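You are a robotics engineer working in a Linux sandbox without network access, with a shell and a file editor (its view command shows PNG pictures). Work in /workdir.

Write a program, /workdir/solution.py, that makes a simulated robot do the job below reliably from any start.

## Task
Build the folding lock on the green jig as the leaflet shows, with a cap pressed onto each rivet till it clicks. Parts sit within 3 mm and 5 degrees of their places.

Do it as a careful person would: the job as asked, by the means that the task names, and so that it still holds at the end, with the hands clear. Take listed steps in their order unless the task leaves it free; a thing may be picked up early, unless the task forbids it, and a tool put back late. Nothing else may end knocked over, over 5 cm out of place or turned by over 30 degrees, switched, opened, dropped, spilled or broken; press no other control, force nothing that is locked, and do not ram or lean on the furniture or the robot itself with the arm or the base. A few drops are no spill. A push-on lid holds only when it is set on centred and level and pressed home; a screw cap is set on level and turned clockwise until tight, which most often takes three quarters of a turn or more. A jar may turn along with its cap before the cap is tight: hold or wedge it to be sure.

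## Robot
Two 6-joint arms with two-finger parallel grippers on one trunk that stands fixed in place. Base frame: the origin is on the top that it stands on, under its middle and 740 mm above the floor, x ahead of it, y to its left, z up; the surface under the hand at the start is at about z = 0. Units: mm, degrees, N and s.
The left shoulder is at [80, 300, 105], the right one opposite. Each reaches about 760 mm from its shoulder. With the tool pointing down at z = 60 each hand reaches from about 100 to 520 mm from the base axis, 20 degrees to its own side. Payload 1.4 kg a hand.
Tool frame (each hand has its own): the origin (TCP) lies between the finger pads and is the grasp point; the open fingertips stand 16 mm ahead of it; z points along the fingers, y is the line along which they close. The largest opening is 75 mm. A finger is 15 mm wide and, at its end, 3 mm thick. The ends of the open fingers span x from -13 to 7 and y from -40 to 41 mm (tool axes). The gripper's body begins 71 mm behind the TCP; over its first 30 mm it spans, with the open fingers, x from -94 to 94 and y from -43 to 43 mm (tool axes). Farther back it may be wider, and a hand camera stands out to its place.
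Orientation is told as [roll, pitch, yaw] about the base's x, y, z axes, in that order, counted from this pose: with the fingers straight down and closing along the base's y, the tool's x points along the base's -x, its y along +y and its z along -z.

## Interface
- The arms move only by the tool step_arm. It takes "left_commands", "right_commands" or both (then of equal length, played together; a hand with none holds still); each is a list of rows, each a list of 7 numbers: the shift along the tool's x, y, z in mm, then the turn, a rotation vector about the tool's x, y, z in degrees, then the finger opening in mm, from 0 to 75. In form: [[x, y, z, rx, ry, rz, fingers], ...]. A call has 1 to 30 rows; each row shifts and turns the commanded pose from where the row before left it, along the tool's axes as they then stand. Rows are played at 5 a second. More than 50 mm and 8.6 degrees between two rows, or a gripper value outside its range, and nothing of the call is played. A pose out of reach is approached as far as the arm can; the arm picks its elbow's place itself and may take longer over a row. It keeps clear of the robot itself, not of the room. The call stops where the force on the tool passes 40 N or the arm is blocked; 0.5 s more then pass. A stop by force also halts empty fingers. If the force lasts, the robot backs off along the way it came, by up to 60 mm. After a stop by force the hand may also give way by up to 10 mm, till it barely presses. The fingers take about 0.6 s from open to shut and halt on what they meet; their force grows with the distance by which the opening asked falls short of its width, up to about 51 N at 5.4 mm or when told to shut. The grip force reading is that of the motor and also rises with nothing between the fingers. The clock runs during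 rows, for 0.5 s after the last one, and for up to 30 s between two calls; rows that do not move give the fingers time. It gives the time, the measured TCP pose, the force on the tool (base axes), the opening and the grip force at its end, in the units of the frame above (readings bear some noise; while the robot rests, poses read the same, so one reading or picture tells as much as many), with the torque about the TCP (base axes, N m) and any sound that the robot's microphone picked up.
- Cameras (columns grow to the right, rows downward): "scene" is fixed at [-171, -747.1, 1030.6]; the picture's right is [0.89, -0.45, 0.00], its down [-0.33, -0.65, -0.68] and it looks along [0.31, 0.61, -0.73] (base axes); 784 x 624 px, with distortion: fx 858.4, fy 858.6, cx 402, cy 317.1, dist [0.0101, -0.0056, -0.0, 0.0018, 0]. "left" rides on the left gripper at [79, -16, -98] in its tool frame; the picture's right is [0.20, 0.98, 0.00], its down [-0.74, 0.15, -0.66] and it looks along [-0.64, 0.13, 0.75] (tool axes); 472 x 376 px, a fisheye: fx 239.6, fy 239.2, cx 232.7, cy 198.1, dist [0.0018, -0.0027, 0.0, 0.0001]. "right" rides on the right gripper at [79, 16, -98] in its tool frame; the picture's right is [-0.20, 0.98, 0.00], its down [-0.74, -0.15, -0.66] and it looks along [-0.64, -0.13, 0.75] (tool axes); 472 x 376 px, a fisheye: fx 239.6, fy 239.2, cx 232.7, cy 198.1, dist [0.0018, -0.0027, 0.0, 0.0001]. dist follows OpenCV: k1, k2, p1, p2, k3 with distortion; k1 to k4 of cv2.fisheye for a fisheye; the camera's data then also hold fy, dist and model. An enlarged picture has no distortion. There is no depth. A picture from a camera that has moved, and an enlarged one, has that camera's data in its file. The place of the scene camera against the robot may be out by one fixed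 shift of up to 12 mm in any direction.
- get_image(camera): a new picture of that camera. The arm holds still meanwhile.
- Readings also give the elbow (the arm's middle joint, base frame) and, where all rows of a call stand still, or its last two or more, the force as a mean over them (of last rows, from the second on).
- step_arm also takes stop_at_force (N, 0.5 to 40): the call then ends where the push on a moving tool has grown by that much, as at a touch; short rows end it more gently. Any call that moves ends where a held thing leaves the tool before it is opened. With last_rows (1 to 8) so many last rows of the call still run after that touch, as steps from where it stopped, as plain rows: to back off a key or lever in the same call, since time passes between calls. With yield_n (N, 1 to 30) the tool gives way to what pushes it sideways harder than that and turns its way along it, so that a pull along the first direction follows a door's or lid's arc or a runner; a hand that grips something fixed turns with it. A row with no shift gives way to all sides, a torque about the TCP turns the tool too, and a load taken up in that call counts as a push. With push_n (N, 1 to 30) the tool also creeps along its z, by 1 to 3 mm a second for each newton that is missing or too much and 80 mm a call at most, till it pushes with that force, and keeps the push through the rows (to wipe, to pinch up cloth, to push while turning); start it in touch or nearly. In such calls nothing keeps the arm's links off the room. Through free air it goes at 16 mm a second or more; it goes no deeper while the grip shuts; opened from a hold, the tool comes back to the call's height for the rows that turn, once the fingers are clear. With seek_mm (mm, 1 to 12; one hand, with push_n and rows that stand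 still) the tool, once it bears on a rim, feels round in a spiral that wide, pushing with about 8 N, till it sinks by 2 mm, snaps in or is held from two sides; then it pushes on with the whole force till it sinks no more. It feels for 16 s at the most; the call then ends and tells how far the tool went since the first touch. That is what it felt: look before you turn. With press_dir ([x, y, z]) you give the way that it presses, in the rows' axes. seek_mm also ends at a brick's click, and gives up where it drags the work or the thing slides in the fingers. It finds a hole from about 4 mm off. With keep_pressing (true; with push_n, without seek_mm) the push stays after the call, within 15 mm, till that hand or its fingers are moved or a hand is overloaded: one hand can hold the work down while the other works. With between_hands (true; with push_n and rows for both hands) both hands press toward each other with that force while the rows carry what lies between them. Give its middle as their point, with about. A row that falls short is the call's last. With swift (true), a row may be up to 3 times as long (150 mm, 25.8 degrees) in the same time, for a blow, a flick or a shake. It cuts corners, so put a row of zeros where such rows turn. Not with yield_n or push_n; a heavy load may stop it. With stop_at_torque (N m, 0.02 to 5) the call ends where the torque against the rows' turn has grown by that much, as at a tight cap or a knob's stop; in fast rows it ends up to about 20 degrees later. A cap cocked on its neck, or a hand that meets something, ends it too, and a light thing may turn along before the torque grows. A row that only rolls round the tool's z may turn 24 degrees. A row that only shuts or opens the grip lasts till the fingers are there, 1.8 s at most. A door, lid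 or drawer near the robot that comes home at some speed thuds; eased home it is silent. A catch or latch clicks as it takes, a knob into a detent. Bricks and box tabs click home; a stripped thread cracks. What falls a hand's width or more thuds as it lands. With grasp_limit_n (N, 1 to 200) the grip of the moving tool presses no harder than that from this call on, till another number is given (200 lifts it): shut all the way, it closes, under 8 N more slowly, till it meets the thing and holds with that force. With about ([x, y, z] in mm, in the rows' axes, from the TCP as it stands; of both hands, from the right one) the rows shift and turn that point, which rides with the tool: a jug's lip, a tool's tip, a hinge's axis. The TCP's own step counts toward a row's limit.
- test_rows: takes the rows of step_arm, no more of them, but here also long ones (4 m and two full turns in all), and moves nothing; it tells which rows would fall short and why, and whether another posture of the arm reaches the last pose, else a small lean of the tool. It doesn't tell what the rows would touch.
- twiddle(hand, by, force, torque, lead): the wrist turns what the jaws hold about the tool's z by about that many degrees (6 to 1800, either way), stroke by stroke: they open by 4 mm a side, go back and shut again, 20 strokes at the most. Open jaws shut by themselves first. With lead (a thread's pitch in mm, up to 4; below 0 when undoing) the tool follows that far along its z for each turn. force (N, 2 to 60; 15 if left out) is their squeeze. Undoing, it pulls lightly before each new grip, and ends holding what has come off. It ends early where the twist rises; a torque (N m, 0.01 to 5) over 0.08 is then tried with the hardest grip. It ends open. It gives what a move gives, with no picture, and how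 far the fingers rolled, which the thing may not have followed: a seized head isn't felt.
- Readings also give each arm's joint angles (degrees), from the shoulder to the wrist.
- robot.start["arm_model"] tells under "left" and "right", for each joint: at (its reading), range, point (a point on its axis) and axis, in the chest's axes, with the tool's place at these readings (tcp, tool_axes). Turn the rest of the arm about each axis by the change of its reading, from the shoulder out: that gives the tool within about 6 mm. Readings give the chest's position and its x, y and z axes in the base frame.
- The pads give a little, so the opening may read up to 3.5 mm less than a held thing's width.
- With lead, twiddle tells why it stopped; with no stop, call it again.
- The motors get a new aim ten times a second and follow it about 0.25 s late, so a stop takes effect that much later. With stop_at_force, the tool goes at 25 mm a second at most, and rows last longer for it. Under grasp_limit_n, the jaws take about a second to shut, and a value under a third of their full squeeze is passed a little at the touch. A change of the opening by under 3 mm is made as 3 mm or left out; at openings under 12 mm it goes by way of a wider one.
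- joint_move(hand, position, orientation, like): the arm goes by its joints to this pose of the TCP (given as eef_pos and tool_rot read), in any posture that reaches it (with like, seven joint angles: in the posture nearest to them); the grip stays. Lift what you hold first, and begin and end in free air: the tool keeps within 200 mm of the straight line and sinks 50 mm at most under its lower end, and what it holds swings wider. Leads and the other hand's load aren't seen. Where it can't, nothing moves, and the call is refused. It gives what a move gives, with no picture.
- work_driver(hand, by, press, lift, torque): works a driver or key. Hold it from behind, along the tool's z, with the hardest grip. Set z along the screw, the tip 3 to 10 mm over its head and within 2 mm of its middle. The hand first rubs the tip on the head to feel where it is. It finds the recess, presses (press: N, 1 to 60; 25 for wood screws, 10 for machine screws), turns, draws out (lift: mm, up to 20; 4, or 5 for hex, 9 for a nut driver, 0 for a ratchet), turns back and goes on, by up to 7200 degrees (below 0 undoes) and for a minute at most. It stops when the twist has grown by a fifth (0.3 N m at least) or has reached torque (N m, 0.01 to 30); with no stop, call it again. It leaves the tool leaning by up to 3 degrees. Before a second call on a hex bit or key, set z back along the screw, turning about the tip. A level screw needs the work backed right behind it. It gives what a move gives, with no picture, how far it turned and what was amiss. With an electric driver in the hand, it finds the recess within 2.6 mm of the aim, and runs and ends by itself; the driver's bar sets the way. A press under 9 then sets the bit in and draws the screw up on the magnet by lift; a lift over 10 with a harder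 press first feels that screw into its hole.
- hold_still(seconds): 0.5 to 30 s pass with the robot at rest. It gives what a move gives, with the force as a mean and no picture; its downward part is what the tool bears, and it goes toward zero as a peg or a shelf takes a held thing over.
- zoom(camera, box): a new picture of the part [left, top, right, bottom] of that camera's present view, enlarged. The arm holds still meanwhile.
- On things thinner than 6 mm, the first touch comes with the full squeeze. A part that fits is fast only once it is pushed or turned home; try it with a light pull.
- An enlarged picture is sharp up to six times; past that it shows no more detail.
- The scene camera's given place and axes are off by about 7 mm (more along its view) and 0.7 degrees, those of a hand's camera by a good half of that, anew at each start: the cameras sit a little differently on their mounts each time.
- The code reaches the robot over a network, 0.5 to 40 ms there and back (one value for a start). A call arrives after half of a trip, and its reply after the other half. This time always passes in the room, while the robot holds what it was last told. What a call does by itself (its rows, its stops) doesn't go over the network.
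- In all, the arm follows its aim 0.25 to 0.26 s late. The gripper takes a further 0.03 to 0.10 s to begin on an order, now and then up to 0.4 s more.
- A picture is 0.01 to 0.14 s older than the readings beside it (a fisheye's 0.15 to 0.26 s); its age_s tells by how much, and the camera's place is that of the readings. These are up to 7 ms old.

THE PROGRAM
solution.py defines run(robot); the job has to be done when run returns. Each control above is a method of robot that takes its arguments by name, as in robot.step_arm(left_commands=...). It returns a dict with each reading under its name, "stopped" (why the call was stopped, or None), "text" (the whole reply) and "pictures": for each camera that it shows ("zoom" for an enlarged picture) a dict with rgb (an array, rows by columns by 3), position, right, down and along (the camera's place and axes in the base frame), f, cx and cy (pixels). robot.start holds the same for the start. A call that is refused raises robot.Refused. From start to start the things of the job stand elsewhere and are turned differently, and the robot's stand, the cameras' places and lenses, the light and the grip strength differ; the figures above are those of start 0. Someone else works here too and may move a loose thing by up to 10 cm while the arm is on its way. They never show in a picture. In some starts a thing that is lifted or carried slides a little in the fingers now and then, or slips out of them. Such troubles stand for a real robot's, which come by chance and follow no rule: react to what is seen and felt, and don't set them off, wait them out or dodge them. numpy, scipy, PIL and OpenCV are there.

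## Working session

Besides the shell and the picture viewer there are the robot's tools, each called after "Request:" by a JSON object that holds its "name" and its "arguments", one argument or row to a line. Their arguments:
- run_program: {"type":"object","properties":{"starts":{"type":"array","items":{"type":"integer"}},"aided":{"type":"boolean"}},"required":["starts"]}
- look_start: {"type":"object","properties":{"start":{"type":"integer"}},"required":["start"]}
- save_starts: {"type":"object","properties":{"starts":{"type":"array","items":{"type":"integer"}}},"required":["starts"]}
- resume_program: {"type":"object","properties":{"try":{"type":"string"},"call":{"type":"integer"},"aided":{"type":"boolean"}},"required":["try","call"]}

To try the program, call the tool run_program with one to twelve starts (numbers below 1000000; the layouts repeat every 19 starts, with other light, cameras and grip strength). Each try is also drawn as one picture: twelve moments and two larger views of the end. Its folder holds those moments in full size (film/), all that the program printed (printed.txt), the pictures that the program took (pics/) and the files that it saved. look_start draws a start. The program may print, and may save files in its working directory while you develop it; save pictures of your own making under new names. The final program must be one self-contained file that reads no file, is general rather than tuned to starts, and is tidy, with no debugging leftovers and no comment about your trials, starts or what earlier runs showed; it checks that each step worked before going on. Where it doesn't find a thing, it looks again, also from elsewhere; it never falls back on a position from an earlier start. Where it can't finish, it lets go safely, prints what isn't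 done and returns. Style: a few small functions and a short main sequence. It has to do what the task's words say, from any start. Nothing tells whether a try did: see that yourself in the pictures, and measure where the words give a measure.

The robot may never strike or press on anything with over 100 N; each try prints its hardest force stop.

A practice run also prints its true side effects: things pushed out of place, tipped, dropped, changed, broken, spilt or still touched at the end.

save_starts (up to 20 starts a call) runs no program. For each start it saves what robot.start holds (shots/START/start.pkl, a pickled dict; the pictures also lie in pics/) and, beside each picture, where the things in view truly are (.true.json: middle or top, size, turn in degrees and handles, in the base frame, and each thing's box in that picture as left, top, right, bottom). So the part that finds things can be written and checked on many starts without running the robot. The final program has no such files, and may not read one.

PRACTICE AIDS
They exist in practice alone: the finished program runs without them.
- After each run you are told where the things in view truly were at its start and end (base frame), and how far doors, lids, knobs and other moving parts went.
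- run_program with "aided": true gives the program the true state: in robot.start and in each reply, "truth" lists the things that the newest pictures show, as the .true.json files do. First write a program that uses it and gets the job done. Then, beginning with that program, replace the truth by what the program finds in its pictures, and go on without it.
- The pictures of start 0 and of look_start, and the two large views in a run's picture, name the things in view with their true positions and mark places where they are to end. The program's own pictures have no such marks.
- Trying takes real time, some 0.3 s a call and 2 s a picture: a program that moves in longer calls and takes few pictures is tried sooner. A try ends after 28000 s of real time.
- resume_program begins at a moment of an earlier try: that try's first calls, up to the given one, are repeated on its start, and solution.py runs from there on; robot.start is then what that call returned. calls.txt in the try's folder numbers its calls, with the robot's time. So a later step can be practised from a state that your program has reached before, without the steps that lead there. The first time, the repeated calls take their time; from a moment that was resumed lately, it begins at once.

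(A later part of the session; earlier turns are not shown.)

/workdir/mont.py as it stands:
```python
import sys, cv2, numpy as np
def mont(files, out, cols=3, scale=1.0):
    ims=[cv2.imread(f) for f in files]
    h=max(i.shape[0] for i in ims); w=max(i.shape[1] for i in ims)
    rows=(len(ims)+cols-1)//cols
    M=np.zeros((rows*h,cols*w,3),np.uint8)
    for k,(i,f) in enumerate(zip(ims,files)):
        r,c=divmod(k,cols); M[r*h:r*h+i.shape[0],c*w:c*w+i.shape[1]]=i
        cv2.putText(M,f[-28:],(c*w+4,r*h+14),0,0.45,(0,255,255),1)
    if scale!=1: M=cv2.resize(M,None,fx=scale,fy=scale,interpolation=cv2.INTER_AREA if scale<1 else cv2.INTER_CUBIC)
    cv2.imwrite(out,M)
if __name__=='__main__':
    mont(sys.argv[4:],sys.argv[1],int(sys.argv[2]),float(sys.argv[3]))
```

View /workdir/tmp/m1.png

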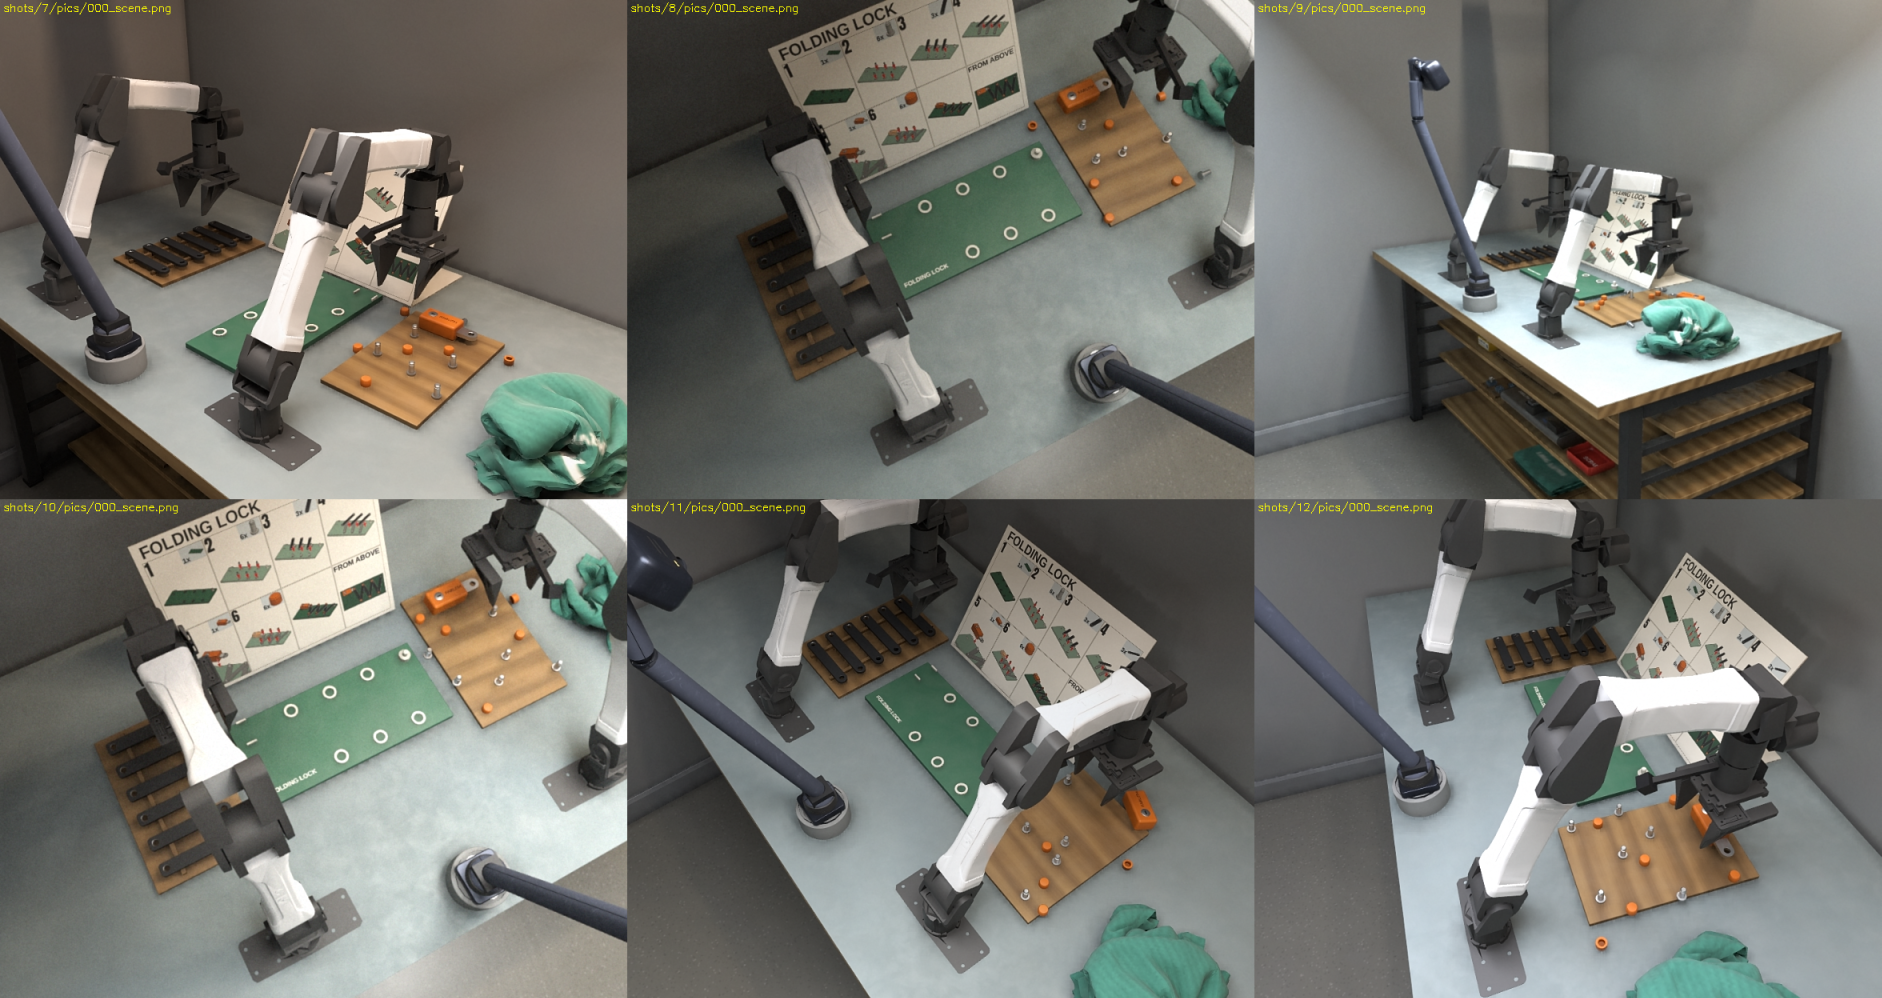

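View /workdir/tmp/m2.png

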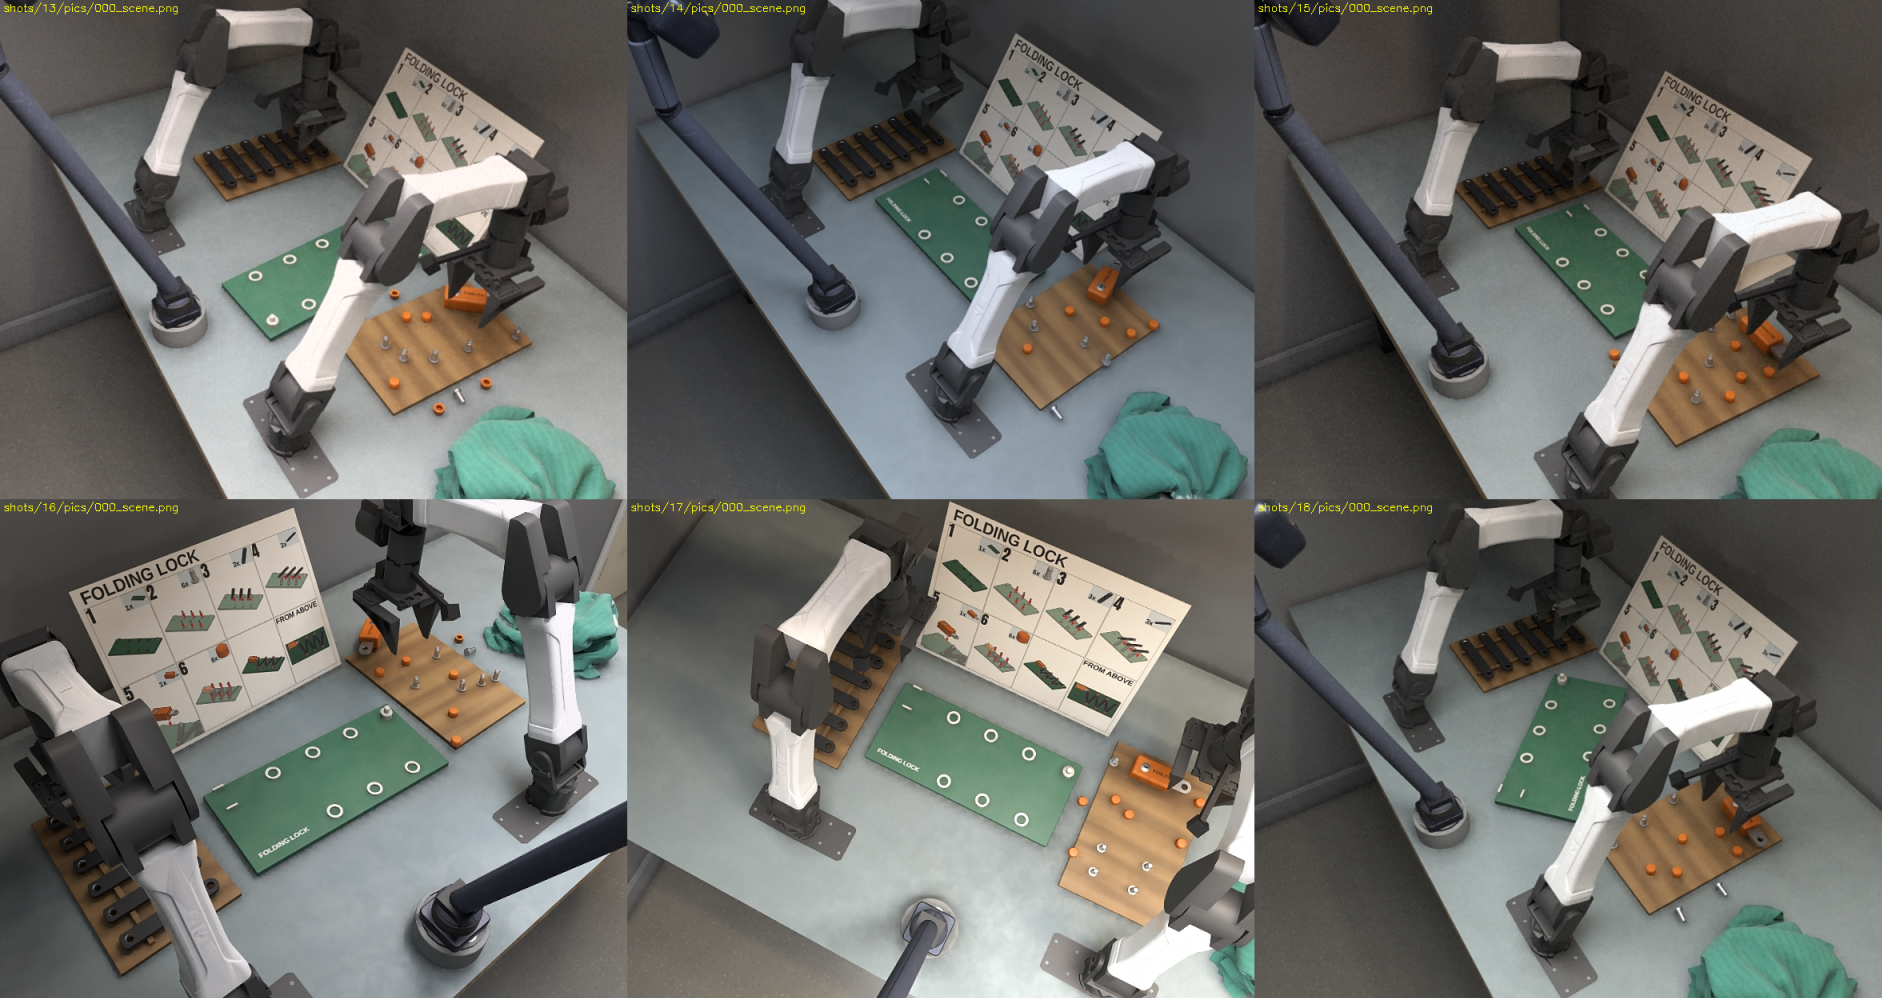

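```bash
cd /workdir; cat > solution.py <<'E'
def run(robot):
    for box in ([360,0,720,300],[365,20,485,130],[440,50,560,160],[510,70,630,180],[590,100,710,210],[355,110,465,215],[415,140,525,245],[480,165,590,270],[535,190,645,295],
                [290,220,580,440],[290,220,430,340],[450,290,580,400],[600,300,740,420],[550,400,680,510],[150,250,300,360]):
        r=robot.zoom(camera='scene',box=box)
    print(r['text'])
    print({k:v for k,v in r['pictures']['zoom'].items() if k!='rgb'}, r['pictures']['zoom']['rgb'].shape)
    r=robot.zoom(camera='right',box=[150,50,300,200])
    print({k:v for k,v in r['pictures']['zoom'].items() if k!='rgb'}, r['pictures']['zoom']['rgb'].shape)
    print([m for m in dir(robot) if not m.startswith('_')])
E
```

```text
(no output)
```

Request:
{"name": "run_program", "arguments": {
  "starts": [17],
  "aided": true
}}

```text
start 17: the program ran to its end; ended at 1 s after 16 calls; force stops 0; side effects: none; picture: runs/002_start17/film.png
truly, at the start (base frame, mm): green link jig middle [305.0, 65.0, 19.0], turned -90.0 degrees; steel rivet middle [265.0, -215.0, 22.0], turned -136.0 degrees; steel rivet middle [221.0, -293.0, 22.0], turned 44.0 degrees; steel rivet middle [424.0, -173.0, 22.0], turned -116.0 degrees; steel rivet middle [219.0, -218.0, 22.0], turned -4.0 degrees; steel rivet middle [271.0, -300.0, 22.0], turned 93.0 degrees; black link middle [205.0, 385.0, 21.0], turned -90.0 degrees; black link middle [253.0, 385.0, 21.0], turned -90.0 degrees; black link middle [301.0, 385.0, 21.0], turned -90.0 degrees; black link middle [349.0, 385.0, 21.0], turned -90.0 degrees; black link middle [397.0, 385.0, 21.0], turned -90.0 degrees; black link middle [445.0, 385.0, 21.0], turned -90.0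 degrees; orange lock head middle [433.0, -261.0, 24.0], turned -89.0 degrees; orange rivet cap middle [330.0, -151.0, 6.0], turned 172.0 degrees; orange rivet cap middle [234.0, -172.0, 15.0], turned 160.0 degrees; orange rivet cap middle [337.0, -339.0, 15.0], turned 15.0 degrees
truly, at the end (base frame, mm): green link jig middle [305.0, 65.0, 19.0], turned -90.0 degrees; steel rivet middle [265.0, -215.0, 22.0], turned -136.0 degrees; steel rivet middle [221.0, -293.0, 22.0], turned 44.0 degrees; steel rivet middle [424.0, -173.0, 22.0], turned -116.0 degrees; steel rivet middle [219.0, -218.0, 22.0], turned -4.0 degrees; steel rivet middle [271.0, -300.0, 22.0], turned 93.0 degrees; black link middle [205.0, 385.0, 21.0], turned -90.0 degrees; black link middle [253.0, 385.0, 21.0], turned -90.0 degrees; black link middle [301.0, 385.0, 21.0], turned -90.0 degrees; black link middle [349.0, 385.0, 21.0], turned -90.0 degrees; black link middle [397.0, 385.0, 21.0], turned -90.0 degrees; black link middle [445.0, 385.0, 21.0], turned -90.0 degrees; orange lock head middle [433.0, -261.0, 24.0], turned -89.0 degrees; orange rivet cap middle [330.0, -151.0, 6.0], turned 172.0 degrees; orange rivet cap middle [234.0, -172.0, 15.0], turned 160.0 degrees; orange rivet cap middle [337.0, -339.0, 15.0], turned 15.0 degrees
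5.22 times; it has an f, cx and cy of its own
{'position': array([  43.4,   -9.1, 1075.2]), 'right': array([ 0.4501, -0.893 ,  0.    ]), 'down': array([-0.8623, -0.4346, -0.2598]), 'along': array([ 0.232 ,  0.1169, -0.9657]), 'f': 3742.6, 'cx': 1316.8, 'cy': 378.0, 'age_s': 0.028} (630, 784, 3)
{'position': array([ 322.2, -280.4,  220.7]), 'right': array([ 0.2113,  0.9774, -0.0051]), 'down': array([ 0.7573, -0.1604,  0.633 ]), 'along': array([ 0.6179, -0.1375, -0.7741]), 'f': 623.4, 'cx': 261.8, 'cy': 466.7, 'age_s': 0.193} (472, 472, 3)
['Refused', 'start']
```

```bash
cd /workdir; ls runs/002_start17 runs/002_start17/pics; cat runs/002_start17/calls.txt | head -5; cd runs/002_start17/pics; python3 ../../../mont.py ../../../tmp/m1.png 3 0.8 $(ls *zoom*.png | sed -n 2,7p);  python3 ../../../mont.py ../../../tmp/m2.png 2 1 $(ls *zoom*.png | sed -n 8,11p); python3 ../../../mont.py ../../../tmp/m3.png 2 1 $(ls *zoom*.png | sed -n 12,15p)
```

```text
runs/002_start17:
calls.txt
film
film.png
pics
printed.txt
solution.py

runs/002_start17/pics:
000_left.json
000_left.png
000_right.json
000_right.png
000_scene.json
000_scene.png
001_zoom.json
001_zoom.png
002_zoom.json
002_zoom.png
003_zoom.json
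003_zoom.png
004_zoom.json
004_zoom.png
005_zoom.json
005_zoom.png
006_zoom.json
006_zoom.png
007_zoom.json
007_zoom.png
008_zoom.json
008_zoom.png
009_zoom.json
009_zoom.png
010_zoom.json
010_zoom.png
011_zoom.json
011_zoom.png
012_zoom.json
012_zoom.png
013_zoom.json
013_zoom.png
014_zoom.json
014_zoom.png
015_zoom.json
015_zoom.png
016_zoom.json
016_zoom.png
1 0.0 s zoom
2 0.1 s zoom
3 0.1 s zoom
4 0.1 s zoom
5 0.2 s zoom
```

View /workdir/tmp/m1.png

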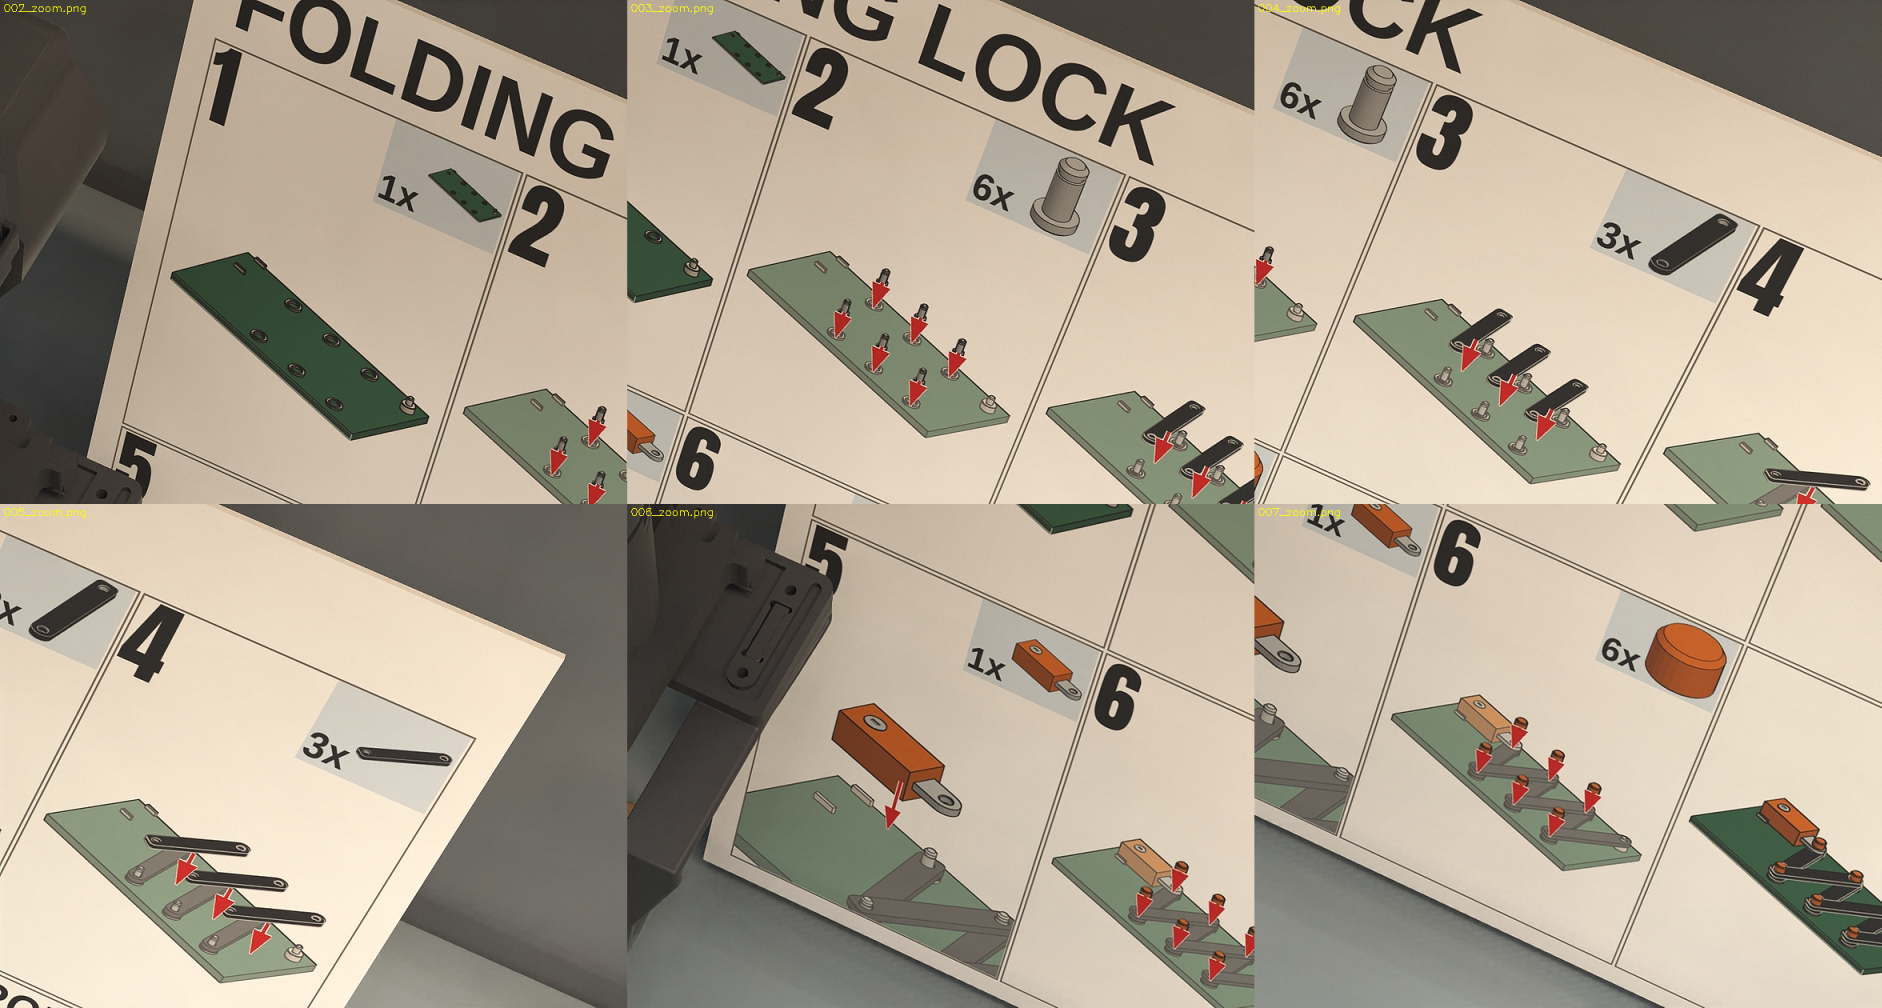

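View /workdir/tmp/m2.png

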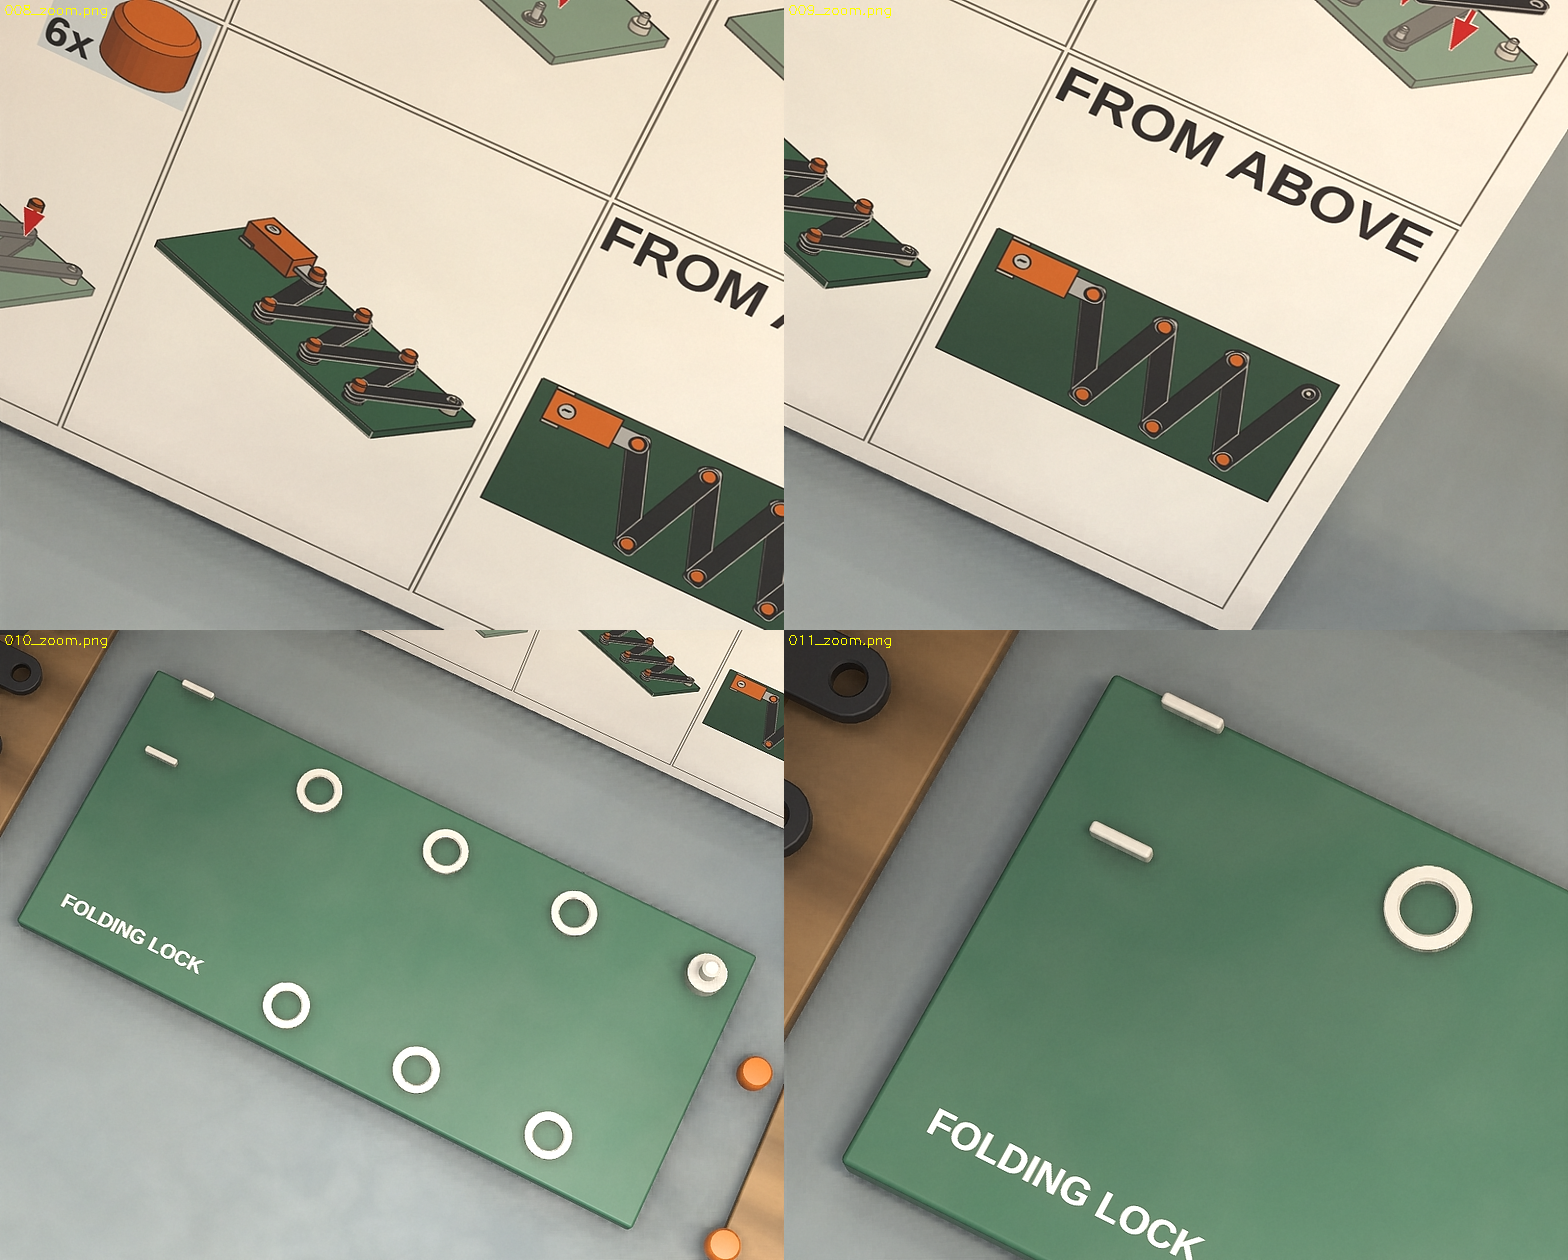

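View /workdir/tmp/m3.png

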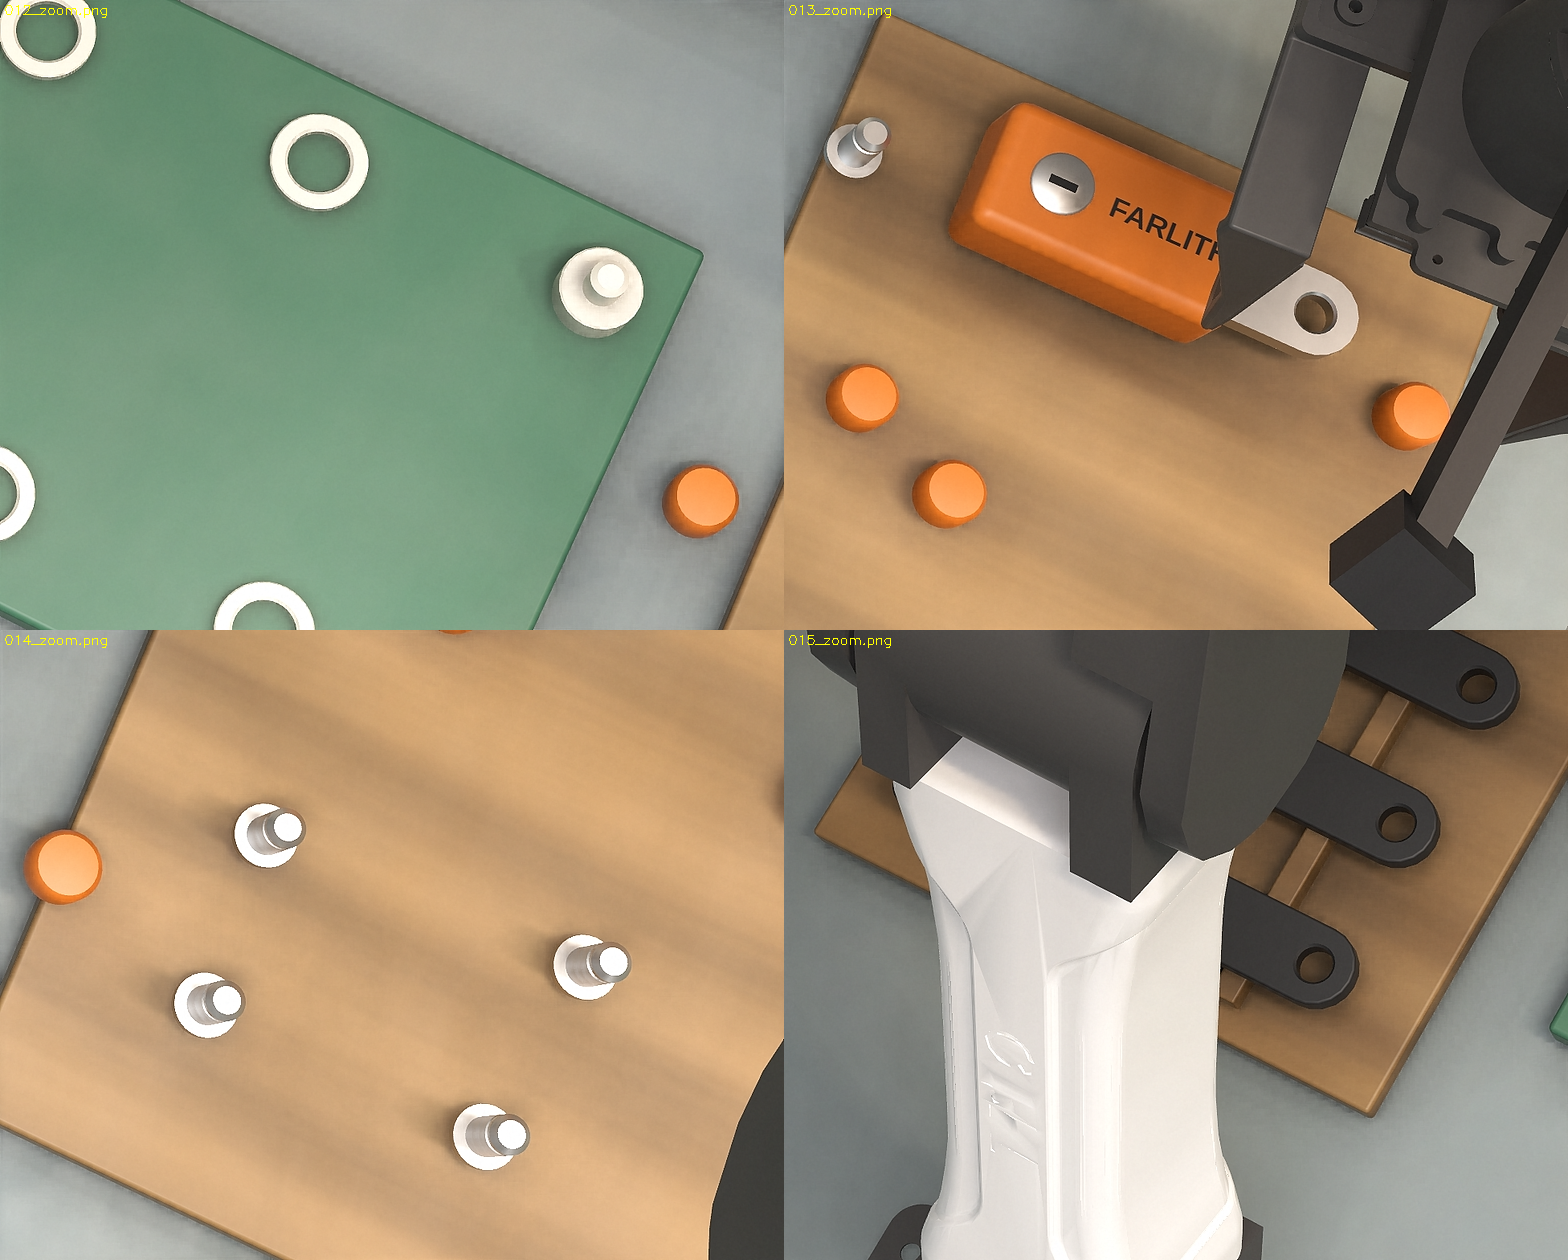

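```bash
cd /workdir; cat > an1.py <<'E'
import json, cv2, numpy as np, pickle
np.set_printoptions(precision=2,suppress=True,linewidth=160)
c=json.load(open('runs/002_start17/pics/010_zoom.json')); print(c)
def ray(c,u,v): return np.array(c['along'])+np.array(c['right'])*(u-c['cx'])/c['f']+np.array(c['down'])*(v-c['cy'])/c['f']
def hit(c,u,v,z):
    d=ray(c,u,v);p=np.array(c['position']);return p+d*(z-p[2])/d[2]
P={'c1':(159,41),'c2':(756,327),'c3':(630,597),'c4':(18,290),'r1':(319,160),'r2':(286,375),'r3':(445,221),'r4':(416,439),'r5':(574,283),'r6':(548,505),'post':(707,343),'g1':(198,60),'g2':(161,126)}
Q={k:hit(c,*v,13) for k,v in P.items()}
m=np.mean([Q[k] for k in('c1','c2','c3','c4')],0); u=Q['c2']-Q['c1']+Q['c3']-Q['c4']; u/=np.linalg.norm(u); v=np.cross([0,0,1],u)
print(m,u)
for k,q in Q.items(): print(k,(q-m)@u,(q-m)@v)
from scipy.spatial.transform import Rotation as Ro
for s in range(6):
    d=pickle.load(open(f'shots/{s}/start.pkl','rb'))
    for h in('left','right'):
        m=d['arm_model'][h]; q=np.array(m['at']); 
        # zero pose
        pts=np.array(m['point']);ax=np.array(m['axis']);tcp=np.array(m['tcp']);R=np.array(m['tool_axes']).T
        q0=np.array([0,0,0,90,90,90,0.])
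        for j in (6,5,4,3,1,0):
            r=Ro.from_rotvec(ax[j]/np.linalg.norm(ax[j])*np.radians(q0[j]-q[j])).as_matrix()
            tcp=pts[j]+r@(tcp-pts[j]);R=r@R
            for k in range(j+1,7): pts[k]=pts[j]+r@(pts[k]-pts[j]);ax[k]=r@ax[k]
        print(s,h,pts[[0,1,3,4,5,6]].ravel(),tcp,np.array(d['chest position']))
        if s==0: print(ax,R)
        p=d['pictures'][h]; Rt=Ro.from_euler('xyz',d[h+'_tool_rot'],degrees=True).as_matrix()@np.diag([-1,1,-1.])
        print('   cam',Rt.T@(p['position']-d[h+'_eef_pos']),(Rt.T@np.array([p['right'],p['down'],p['along']]).T).T.ravel()*100,p['f'],p['cx'],p['cy'],p['rgb'].shape)
E
python3 an1.py
```

```text
{'position': [43.4, -9.1, 1075.2], 'right': [0.4501, -0.893, 0.0], 'down': [-0.8623, -0.4346, -0.2598], 'along': [0.232, 0.1169, -0.9657], 'f': 1939.3, 'cx': 303.2, 'cy': 279.8, 'age_s': 0.036}
[304.64  70.3   13.  ] [-0. -1. -0.]
c1 -190.29526076576778 84.75562626846215
c2 190.7721733404098 84.84607874292576
c3 189.96831894406418 -84.84607874292577
c4 -190.44523151870615 -84.75562626846218
r1 -73.45643338943961 61.6890048038685
r2 -32.737133233557344 -59.78125863774115
r3 7.349228369498464 61.56017170973048
r4 48.09368429178103 -59.409679427475155
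r5 88.55104697443196 61.67152011104095
r6 128.98150496696334 -59.54723529551113
post 169.9056376006678 63.856857371881084
g1 -164.35706280438276 84.58667382502543
g2 -164.4474403142408 38.711157291858655
0 left [ 60.   300.   -40.9   80.   299.94  -0.    79.97 300.01 264.07 324.96 299.93 324.06 364.46 299.99 249.99 324.99 300.02 214.72] [280.94 299.98  83.72] [ -0.   -0.1 105.1]
[[ 0.  0. -1.]
 [-0.  1.  0.]
 [ 0.  0.  0.]
 [-0.  1. -0.]
 [-0.  1.  0.]
 [ 1.  0. -0.]
 [-0. -0.  1.]] [[-1. -0.  0.]
 [ 0.  1.  0.]
 [-0.  0. -1.]]
   cam [ 78.93 -15.54 -98.35] [ 20.04  97.97   0.12 -73.76  15.16 -65.81 -64.5   13.11  75.29] 239.6 232.7 198.1 (376, 472, 3)
0 right [  60.   -300.    -40.9    80.   -299.95    0.     79.97 -300.01  263.99  324.99 -299.96  323.96  364.49 -300.03  250.04  325.06 -300.02  214.71] [ 280.98 -300.05   83.68] [ -0.   -0.1 105.1]
[[ 0.  0.  1.]
 [-0.  1.  0.]
 [ 0.  0.  0.]
 [-0.  1.  0.]
 [-0.  1.  0.]
 [-1. -0.  0.]
 [-0. -0. -1.]] [[-1.  0. -0.]
 [ 0.  1. -0.]
 [ 0. -0. -1.]]
   cam [ 78.01  16.52 -97.6 ] [-20.48  97.88   0.1  -73.69 -15.36 -65.83 -64.43 -13.55  75.27] 239.6 232.7 198.1 (376, 472, 3)
1 left [ 60.   300.   -40.9   80.   299.93   0.    79.97 299.97 264.02 324.92 300.   324.08 364.5  299.95 250.11 324.95 299.97 214.76] [281.03 300.01  83.79] [  0.1  -0.  105.1]
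   cam [ 79.58 -16.62 -98.57] [ 20.21  97.93   0.   -73.87  15.25 -65.65 -64.3   13.27  75.43] 239.6 232.7 198.1 (376, 472, 3)
1 right [  60.   -300.    -40.9    80.   -300.02    0.     80.04 -299.93  264.04  325.   -299.96  324.01  364.47 -299.99  250.02  324.97 -299.99  214.75] [ 281.   -299.96   83.79] [  0.1  -0.  105.1]
   cam [ 78.62  16.87 -97.48] [-20.38  97.9   -0.08 -73.88 -15.43 -65.61 -64.25 -13.32  75.47] 239.6 232.7 198.1 (376, 472, 3)
2 left [ 60.   300.   -40.9   80.   300.02  -0.    79.96 299.97 264.02 324.95 300.02 324.01 364.44 300.04 250.09 325.03 299.97 214.78] [280.99 300.04  83.75] [ -0.2   0.  105.1]
   cam [ 78.96 -16.64 -97.3 ] [ 20.36  97.91   0.02 -73.79  15.35 -65.73 -64.34  13.36  75.37] 239.6 232.7 198.1 (376, 472, 3)
2 right [  60.   -300.    -40.9    80.   -300.02   -0.     80.   -299.99  264.04  324.96 -299.93  324.06  364.44 -300.05  250.02  324.97 -300.03  214.79] [ 281.03 -300.     83.73] [ -0.2   0.  105.1]
   cam [ 78.51  15.9  -97.76] [-20.16  97.95   0.01 -73.86 -15.2  -65.68 -64.33 -13.25  75.41] 239.6 232.7 198.1 (376, 472, 3)
3 left [ 60.   300.   -40.9   80.   299.93  -0.    79.95 300.   264.06 325.01 299.97 324.08 364.44 299.92 250.03 325.01 299.99 214.76] [281.02 299.96  83.69] [  0.1   0.2 104.9]
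   cam [ 78.71 -16.84 -98.75] [ 20.17  97.95  -0.1  -73.89  15.13 -65.65 -64.28  13.31  75.43] 239.6 232.7 198.1 (376, 472, 3)
3 right [  60.   -300.    -40.9    80.   -300.01    0.     80.   -299.94  264.08  324.99 -300.    324.02  364.46 -300.    249.99  325.01 -300.05  214.76] [ 280.93 -300.04   83.72] [  0.1   0.2 104.9]
   cam [ 79.21  16.54 -97.5 ] [-20.43  97.89  -0.08 -73.85 -15.46 -65.62 -64.25 -13.34  75.46] 239.6 232.7 198.1 (376, 472, 3)
4 left [ 60.   300.   -40.9   80.   299.93   0.    80.04 299.96 264.06 325.01 299.95 323.99 364.5  299.98 250.07 324.98 300.01 214.74] [280.94 299.98  83.75] [  0.    0.  105.1]
   cam [ 79.28 -15.57 -98.6 ] [ 20.08  97.96   0.06 -73.91  15.2  -65.63 -64.29  13.12  75.45] 239.6 232.7 198.1 (376, 472, 3)
4 right [  60.   -300.    -40.9    80.   -299.93   -0.     79.97 -300.    264.08  324.97 -299.97  324.07  364.47 -300.02  250.05  324.95 -299.98  214.72] [ 280.91 -300.04   83.73] [  0.    0.  105.1]
   cam [ 78.13  16.77 -97.7 ] [-20.49  97.87   0.04 -73.82 -15.42 -65.67 -64.27 -13.48  75.41] 239.6 232.7 198.1 (376, 472, 3)
5 left [ 60.   300.   -40.9   80.   299.93   0.    79.96 299.96 263.98 325.03 299.99 324.02 364.45 300.03 250.01 324.95 299.99 214.68] [281.02 300.05  83.7 ] [ -0.    0.1 105. ]
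   cam [ 78.5  -15.74 -98.42] [ 20.33  97.91  -0.15 -73.85  15.23 -65.69 -64.3   13.46  75.4 ] 239.6 232.7 198.1 (376, 472, 3)
5 right [  60.   -300.    -40.9    80.   -299.93   -0.     79.97 -300.    264.04  324.98 -299.97  323.99  364.46 -300.02  250.01  324.98 -300.05  214.75] [ 280.94 -300.06   83.74] [ -0.    0.1 105. ]
   cam [ 77.71  16.04 -97.77] [-20.31  97.92  -0.21 -73.9  -15.46 -65.57 -64.24 -13.16  75.5 ] 239.6 232.7 198.1 (376, 472, 3)
```

```bash
cd /workdir; mkdir -p dev; cat > dev/base.py <<'E'
import time, pickle
import numpy as np, cv2
from scipy.spatial.transform import Rotation as Rot
np.set_printoptions(precision=2,suppress=True,linewidth=180)
DOWN=np.diag([-1.,1,-1])
BASE={'left':np.array([60.,300,105]),'right':np.array([60.,-300,105])}
LIM=np.radians([[-148,148],[-88,118],[2,175],[-88,88],[-88,88],[-118,118]])
def rx(a): c,s=np.cos(a),np.sin(a); return np.array([[1,0,0],[0,c,-s],[0,s,c]])
def ry(a): c,s=np.cos(a),np.sin(a); return np.array([[c,0,s],[0,1,0],[-s,0,c]])
def rz(a): c,s=np.cos(a),np.sin(a); return np.array([[c,-s,0],[s,c,0],[0,0,1]])
def pose(p,R):
    T=np.eye(4);T[:3,:3]=R;T[:3,3]=p;return T
def tool(p,yaw=0,pitch=0,roll=0):
    return pose(p,rz(np.radians(yaw))@ry(np.radians(pitch))@rx(np.radians(roll))@DOWN)
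def fk(h,q):
    R=rz(q[0]);p=BASE[h]+R@[20,0,0]
    R=R@ry(q[1]);p=p+R@[0,0,264]
    R=R@ry(q[2]-np.pi/2);p=p+R@[245,0,60]
    R=R@ry(q[3]-np.pi/2);p=p+R@[0,0,-74]
    R=R@rx(q[4])@rz(q[5])@DOWN
    return pose(p+R@[44,0,166.3],R)
def ik(h,T):
    R=T[:3,:3];w=T[:3,3]-R@[44,0,166.3]-BASE[h]
    q0=np.arctan2(w[1],w[0]);M=rz(-q0)@R@DOWN
    phi=np.arctan2(M[0,2],M[2,2]);a=-np.arcsin(np.clip(M[1,2],-1,1));b=np.arctan2(M[1,0],M[1,1])
    x=np.hypot(w[0],w[1])-20+74*np.sin(phi);z=w[2]+74*np.cos(phi)
    L1,L2=264,np.hypot(245,60);d=np.hypot(x,z)
    if d>L1+L2-1 or d<30: return None
    q1=np.arctan2(x,z)-np.arccos((L1*L1+d*d-L2*L2)/(2*L1*d))
    q2=np.pi-np.arccos((L1*L1+L2*L2-d*d)/(2*L1*L2))+np.arctan2(60,245)
    return np.array([q0,q1,q2,phi+np.pi-q1-q2,a,b])
def margin(q): return -1 if q is None else np.degrees(min((q-LIM[:,0]).min(),(LIM[:,1]-q).min()))
def read(r,h): return pose(r[h+'_eef_pos'],Rot.from_euler('xyz',r[h+'_tool_rot'],degrees=True).as_matrix()@DOWN)
def row(A,B,g):
    D=np.linalg.inv(A)@B
    return [*map(float,D[:3,3]),*map(float,Rot.from_matrix(D[:3,:3]).as_rotvec(degrees=True)),float(g)]
def err(A,B):
    return np.r_[B[:3,3]-A[:3,3],Rot.from_matrix(B[:3,:3]@A[:3,:3].T).as_rotvec(degrees=True)]
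class Log:
    def __init__(s,robot): s.r=robot;s.log=[];s.Refused=robot.Refused;s.start=robot.start;s.tag=None;s.log.append(('start',{},s.strip(robot.start),None))
    def strip(s,r): return {k:(v if k!='pictures' else {c:{a:b for a,b in p.items() if a!='rgb'} for c,p in v.items()}) for k,v in r.items()}
    def __getattr__(s,n):
        def f(**k):
            r=getattr(s.r,n)(**k);s.log.append((n,k,s.strip(r),s.tag));return r
        return f
    def save(s): pickle.dump(s.log,open('log.pkl','wb'))
class Arm:
    def __init__(s,robot,h):
        s.robot,s.h=robot,h;s.r=robot.start;s.cmd=read(s.r,h);s.g=75
    @property
    def T(s): return read(s.r,s.h)
    def rows(s,rows,**k):
        for i in range(0,len(rows),30):
            s.r=s.robot.step_arm(**{s.h+'_commands':rows[i:i+30]},**k)
            if s.r['stopped']: print('STOP',s.r['stopped']);break
        return s.r
    def go(s,T,step=30,turn=6,g=None,wait=1,**k):
        if g is not None: s.g=g
        a,b=ik(s.h,s.cmd),ik(s.h,T)
        assert margin(b)>0,(margin(b),b)
        n=1
        while True:
            P=[s.cmd]+[fk(s.h,a+(b-a)*t) for t in np.arange(1,n+1)/n]
            R=[row(A,B,s.g) for A,B in zip(P,P[1:])]
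            if max(np.linalg.norm(r[:3]) for r in R)<=step and max(np.linalg.norm(r[3:6]) for r in R)<=turn:break
            n+=1
        s.cmd=T
        return s.rows(R+[[0,0,0,0,0,0,s.g]]*wait,**k)
    def show(s,m=''):
        print(m,'t',s.r['t'],'pos',s.T[:3,3],'err',err(s.cmd,s.T),'F',s.r[s.h+'_contact_force'],'open',s.r[s.h+'_opening'],s.r[s.h+'_grip_force'], 'dq',np.degrees(ik(s.h,s.T)-ik(s.h,s.cmd)))
E
cat > dev/e1.py <<'E'
def run(robot):
    robot=Log(robot)
    A=Arm(robot,'right');B=Arm(robot,'left')
    t0=time.time()
    r=A.rows([[0,0,0,0,0,0,75]]*2);print(r['text'],list(r['pictures']));A.show('zero')
    print(np.degrees(ik('right',A.T)),A.r['right_joint angles'])
    for i in range(3):
        A.rows([[0,0,0,0,0,0,75]]);A.show('zero')
    for i in range(2):
        A.go(pose([0,0,30],np.eye(3))@A.cmd);A.show('up')
        A.go(pose([0,0,-30],np.eye(3))@A.cmd);A.show('down')
    for d in ([1,0,0],[-1,0,0],[0,1,0],[0,-1,0],[0,0,1],[0,0,-1]):
        for i in range(8):
            A.go(pose(d,np.eye(3))@A.cmd,wait=0);A.show(str(d))
    robot.hold_still(seconds=3);A.rows([[0,0,0,0,0,0,75]]);A.show('3s')
    for arm,s in((A,-1),(B,1)):
        for p,yaw,pitch in (((330,s*60,150),-s*40,10),((330,s*60,150),-s*90,10),((330,s*60,150),0,10),((330,s*30,80),-s*45,0),((380,s*30,50),-s*40,0),((300,0,40),-s*50,-10),((260,s*60,60),-s*20,15),((260,s*100,200),-s*50,0),((330,s*60,150),-s*40,10)):
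            T=tool(p,yaw,pitch)
            if margin(ik(arm.h,T))<=0: print('skip',p,yaw,pitch,ik(arm.h,T));continue
            arm.go(T);arm.show('go')
            robot.tag='jig';robot.get_image(camera=arm.h);robot.zoom(camera=arm.h,box=[100,0,372,217]);robot.tag=None
        arm.go(tool((380,s*300,130)))
    print('real',time.time()-t0)
    robot.save()
E
cat dev/base.py dev/e1.py > solution.py
```

```text
(no output)
```

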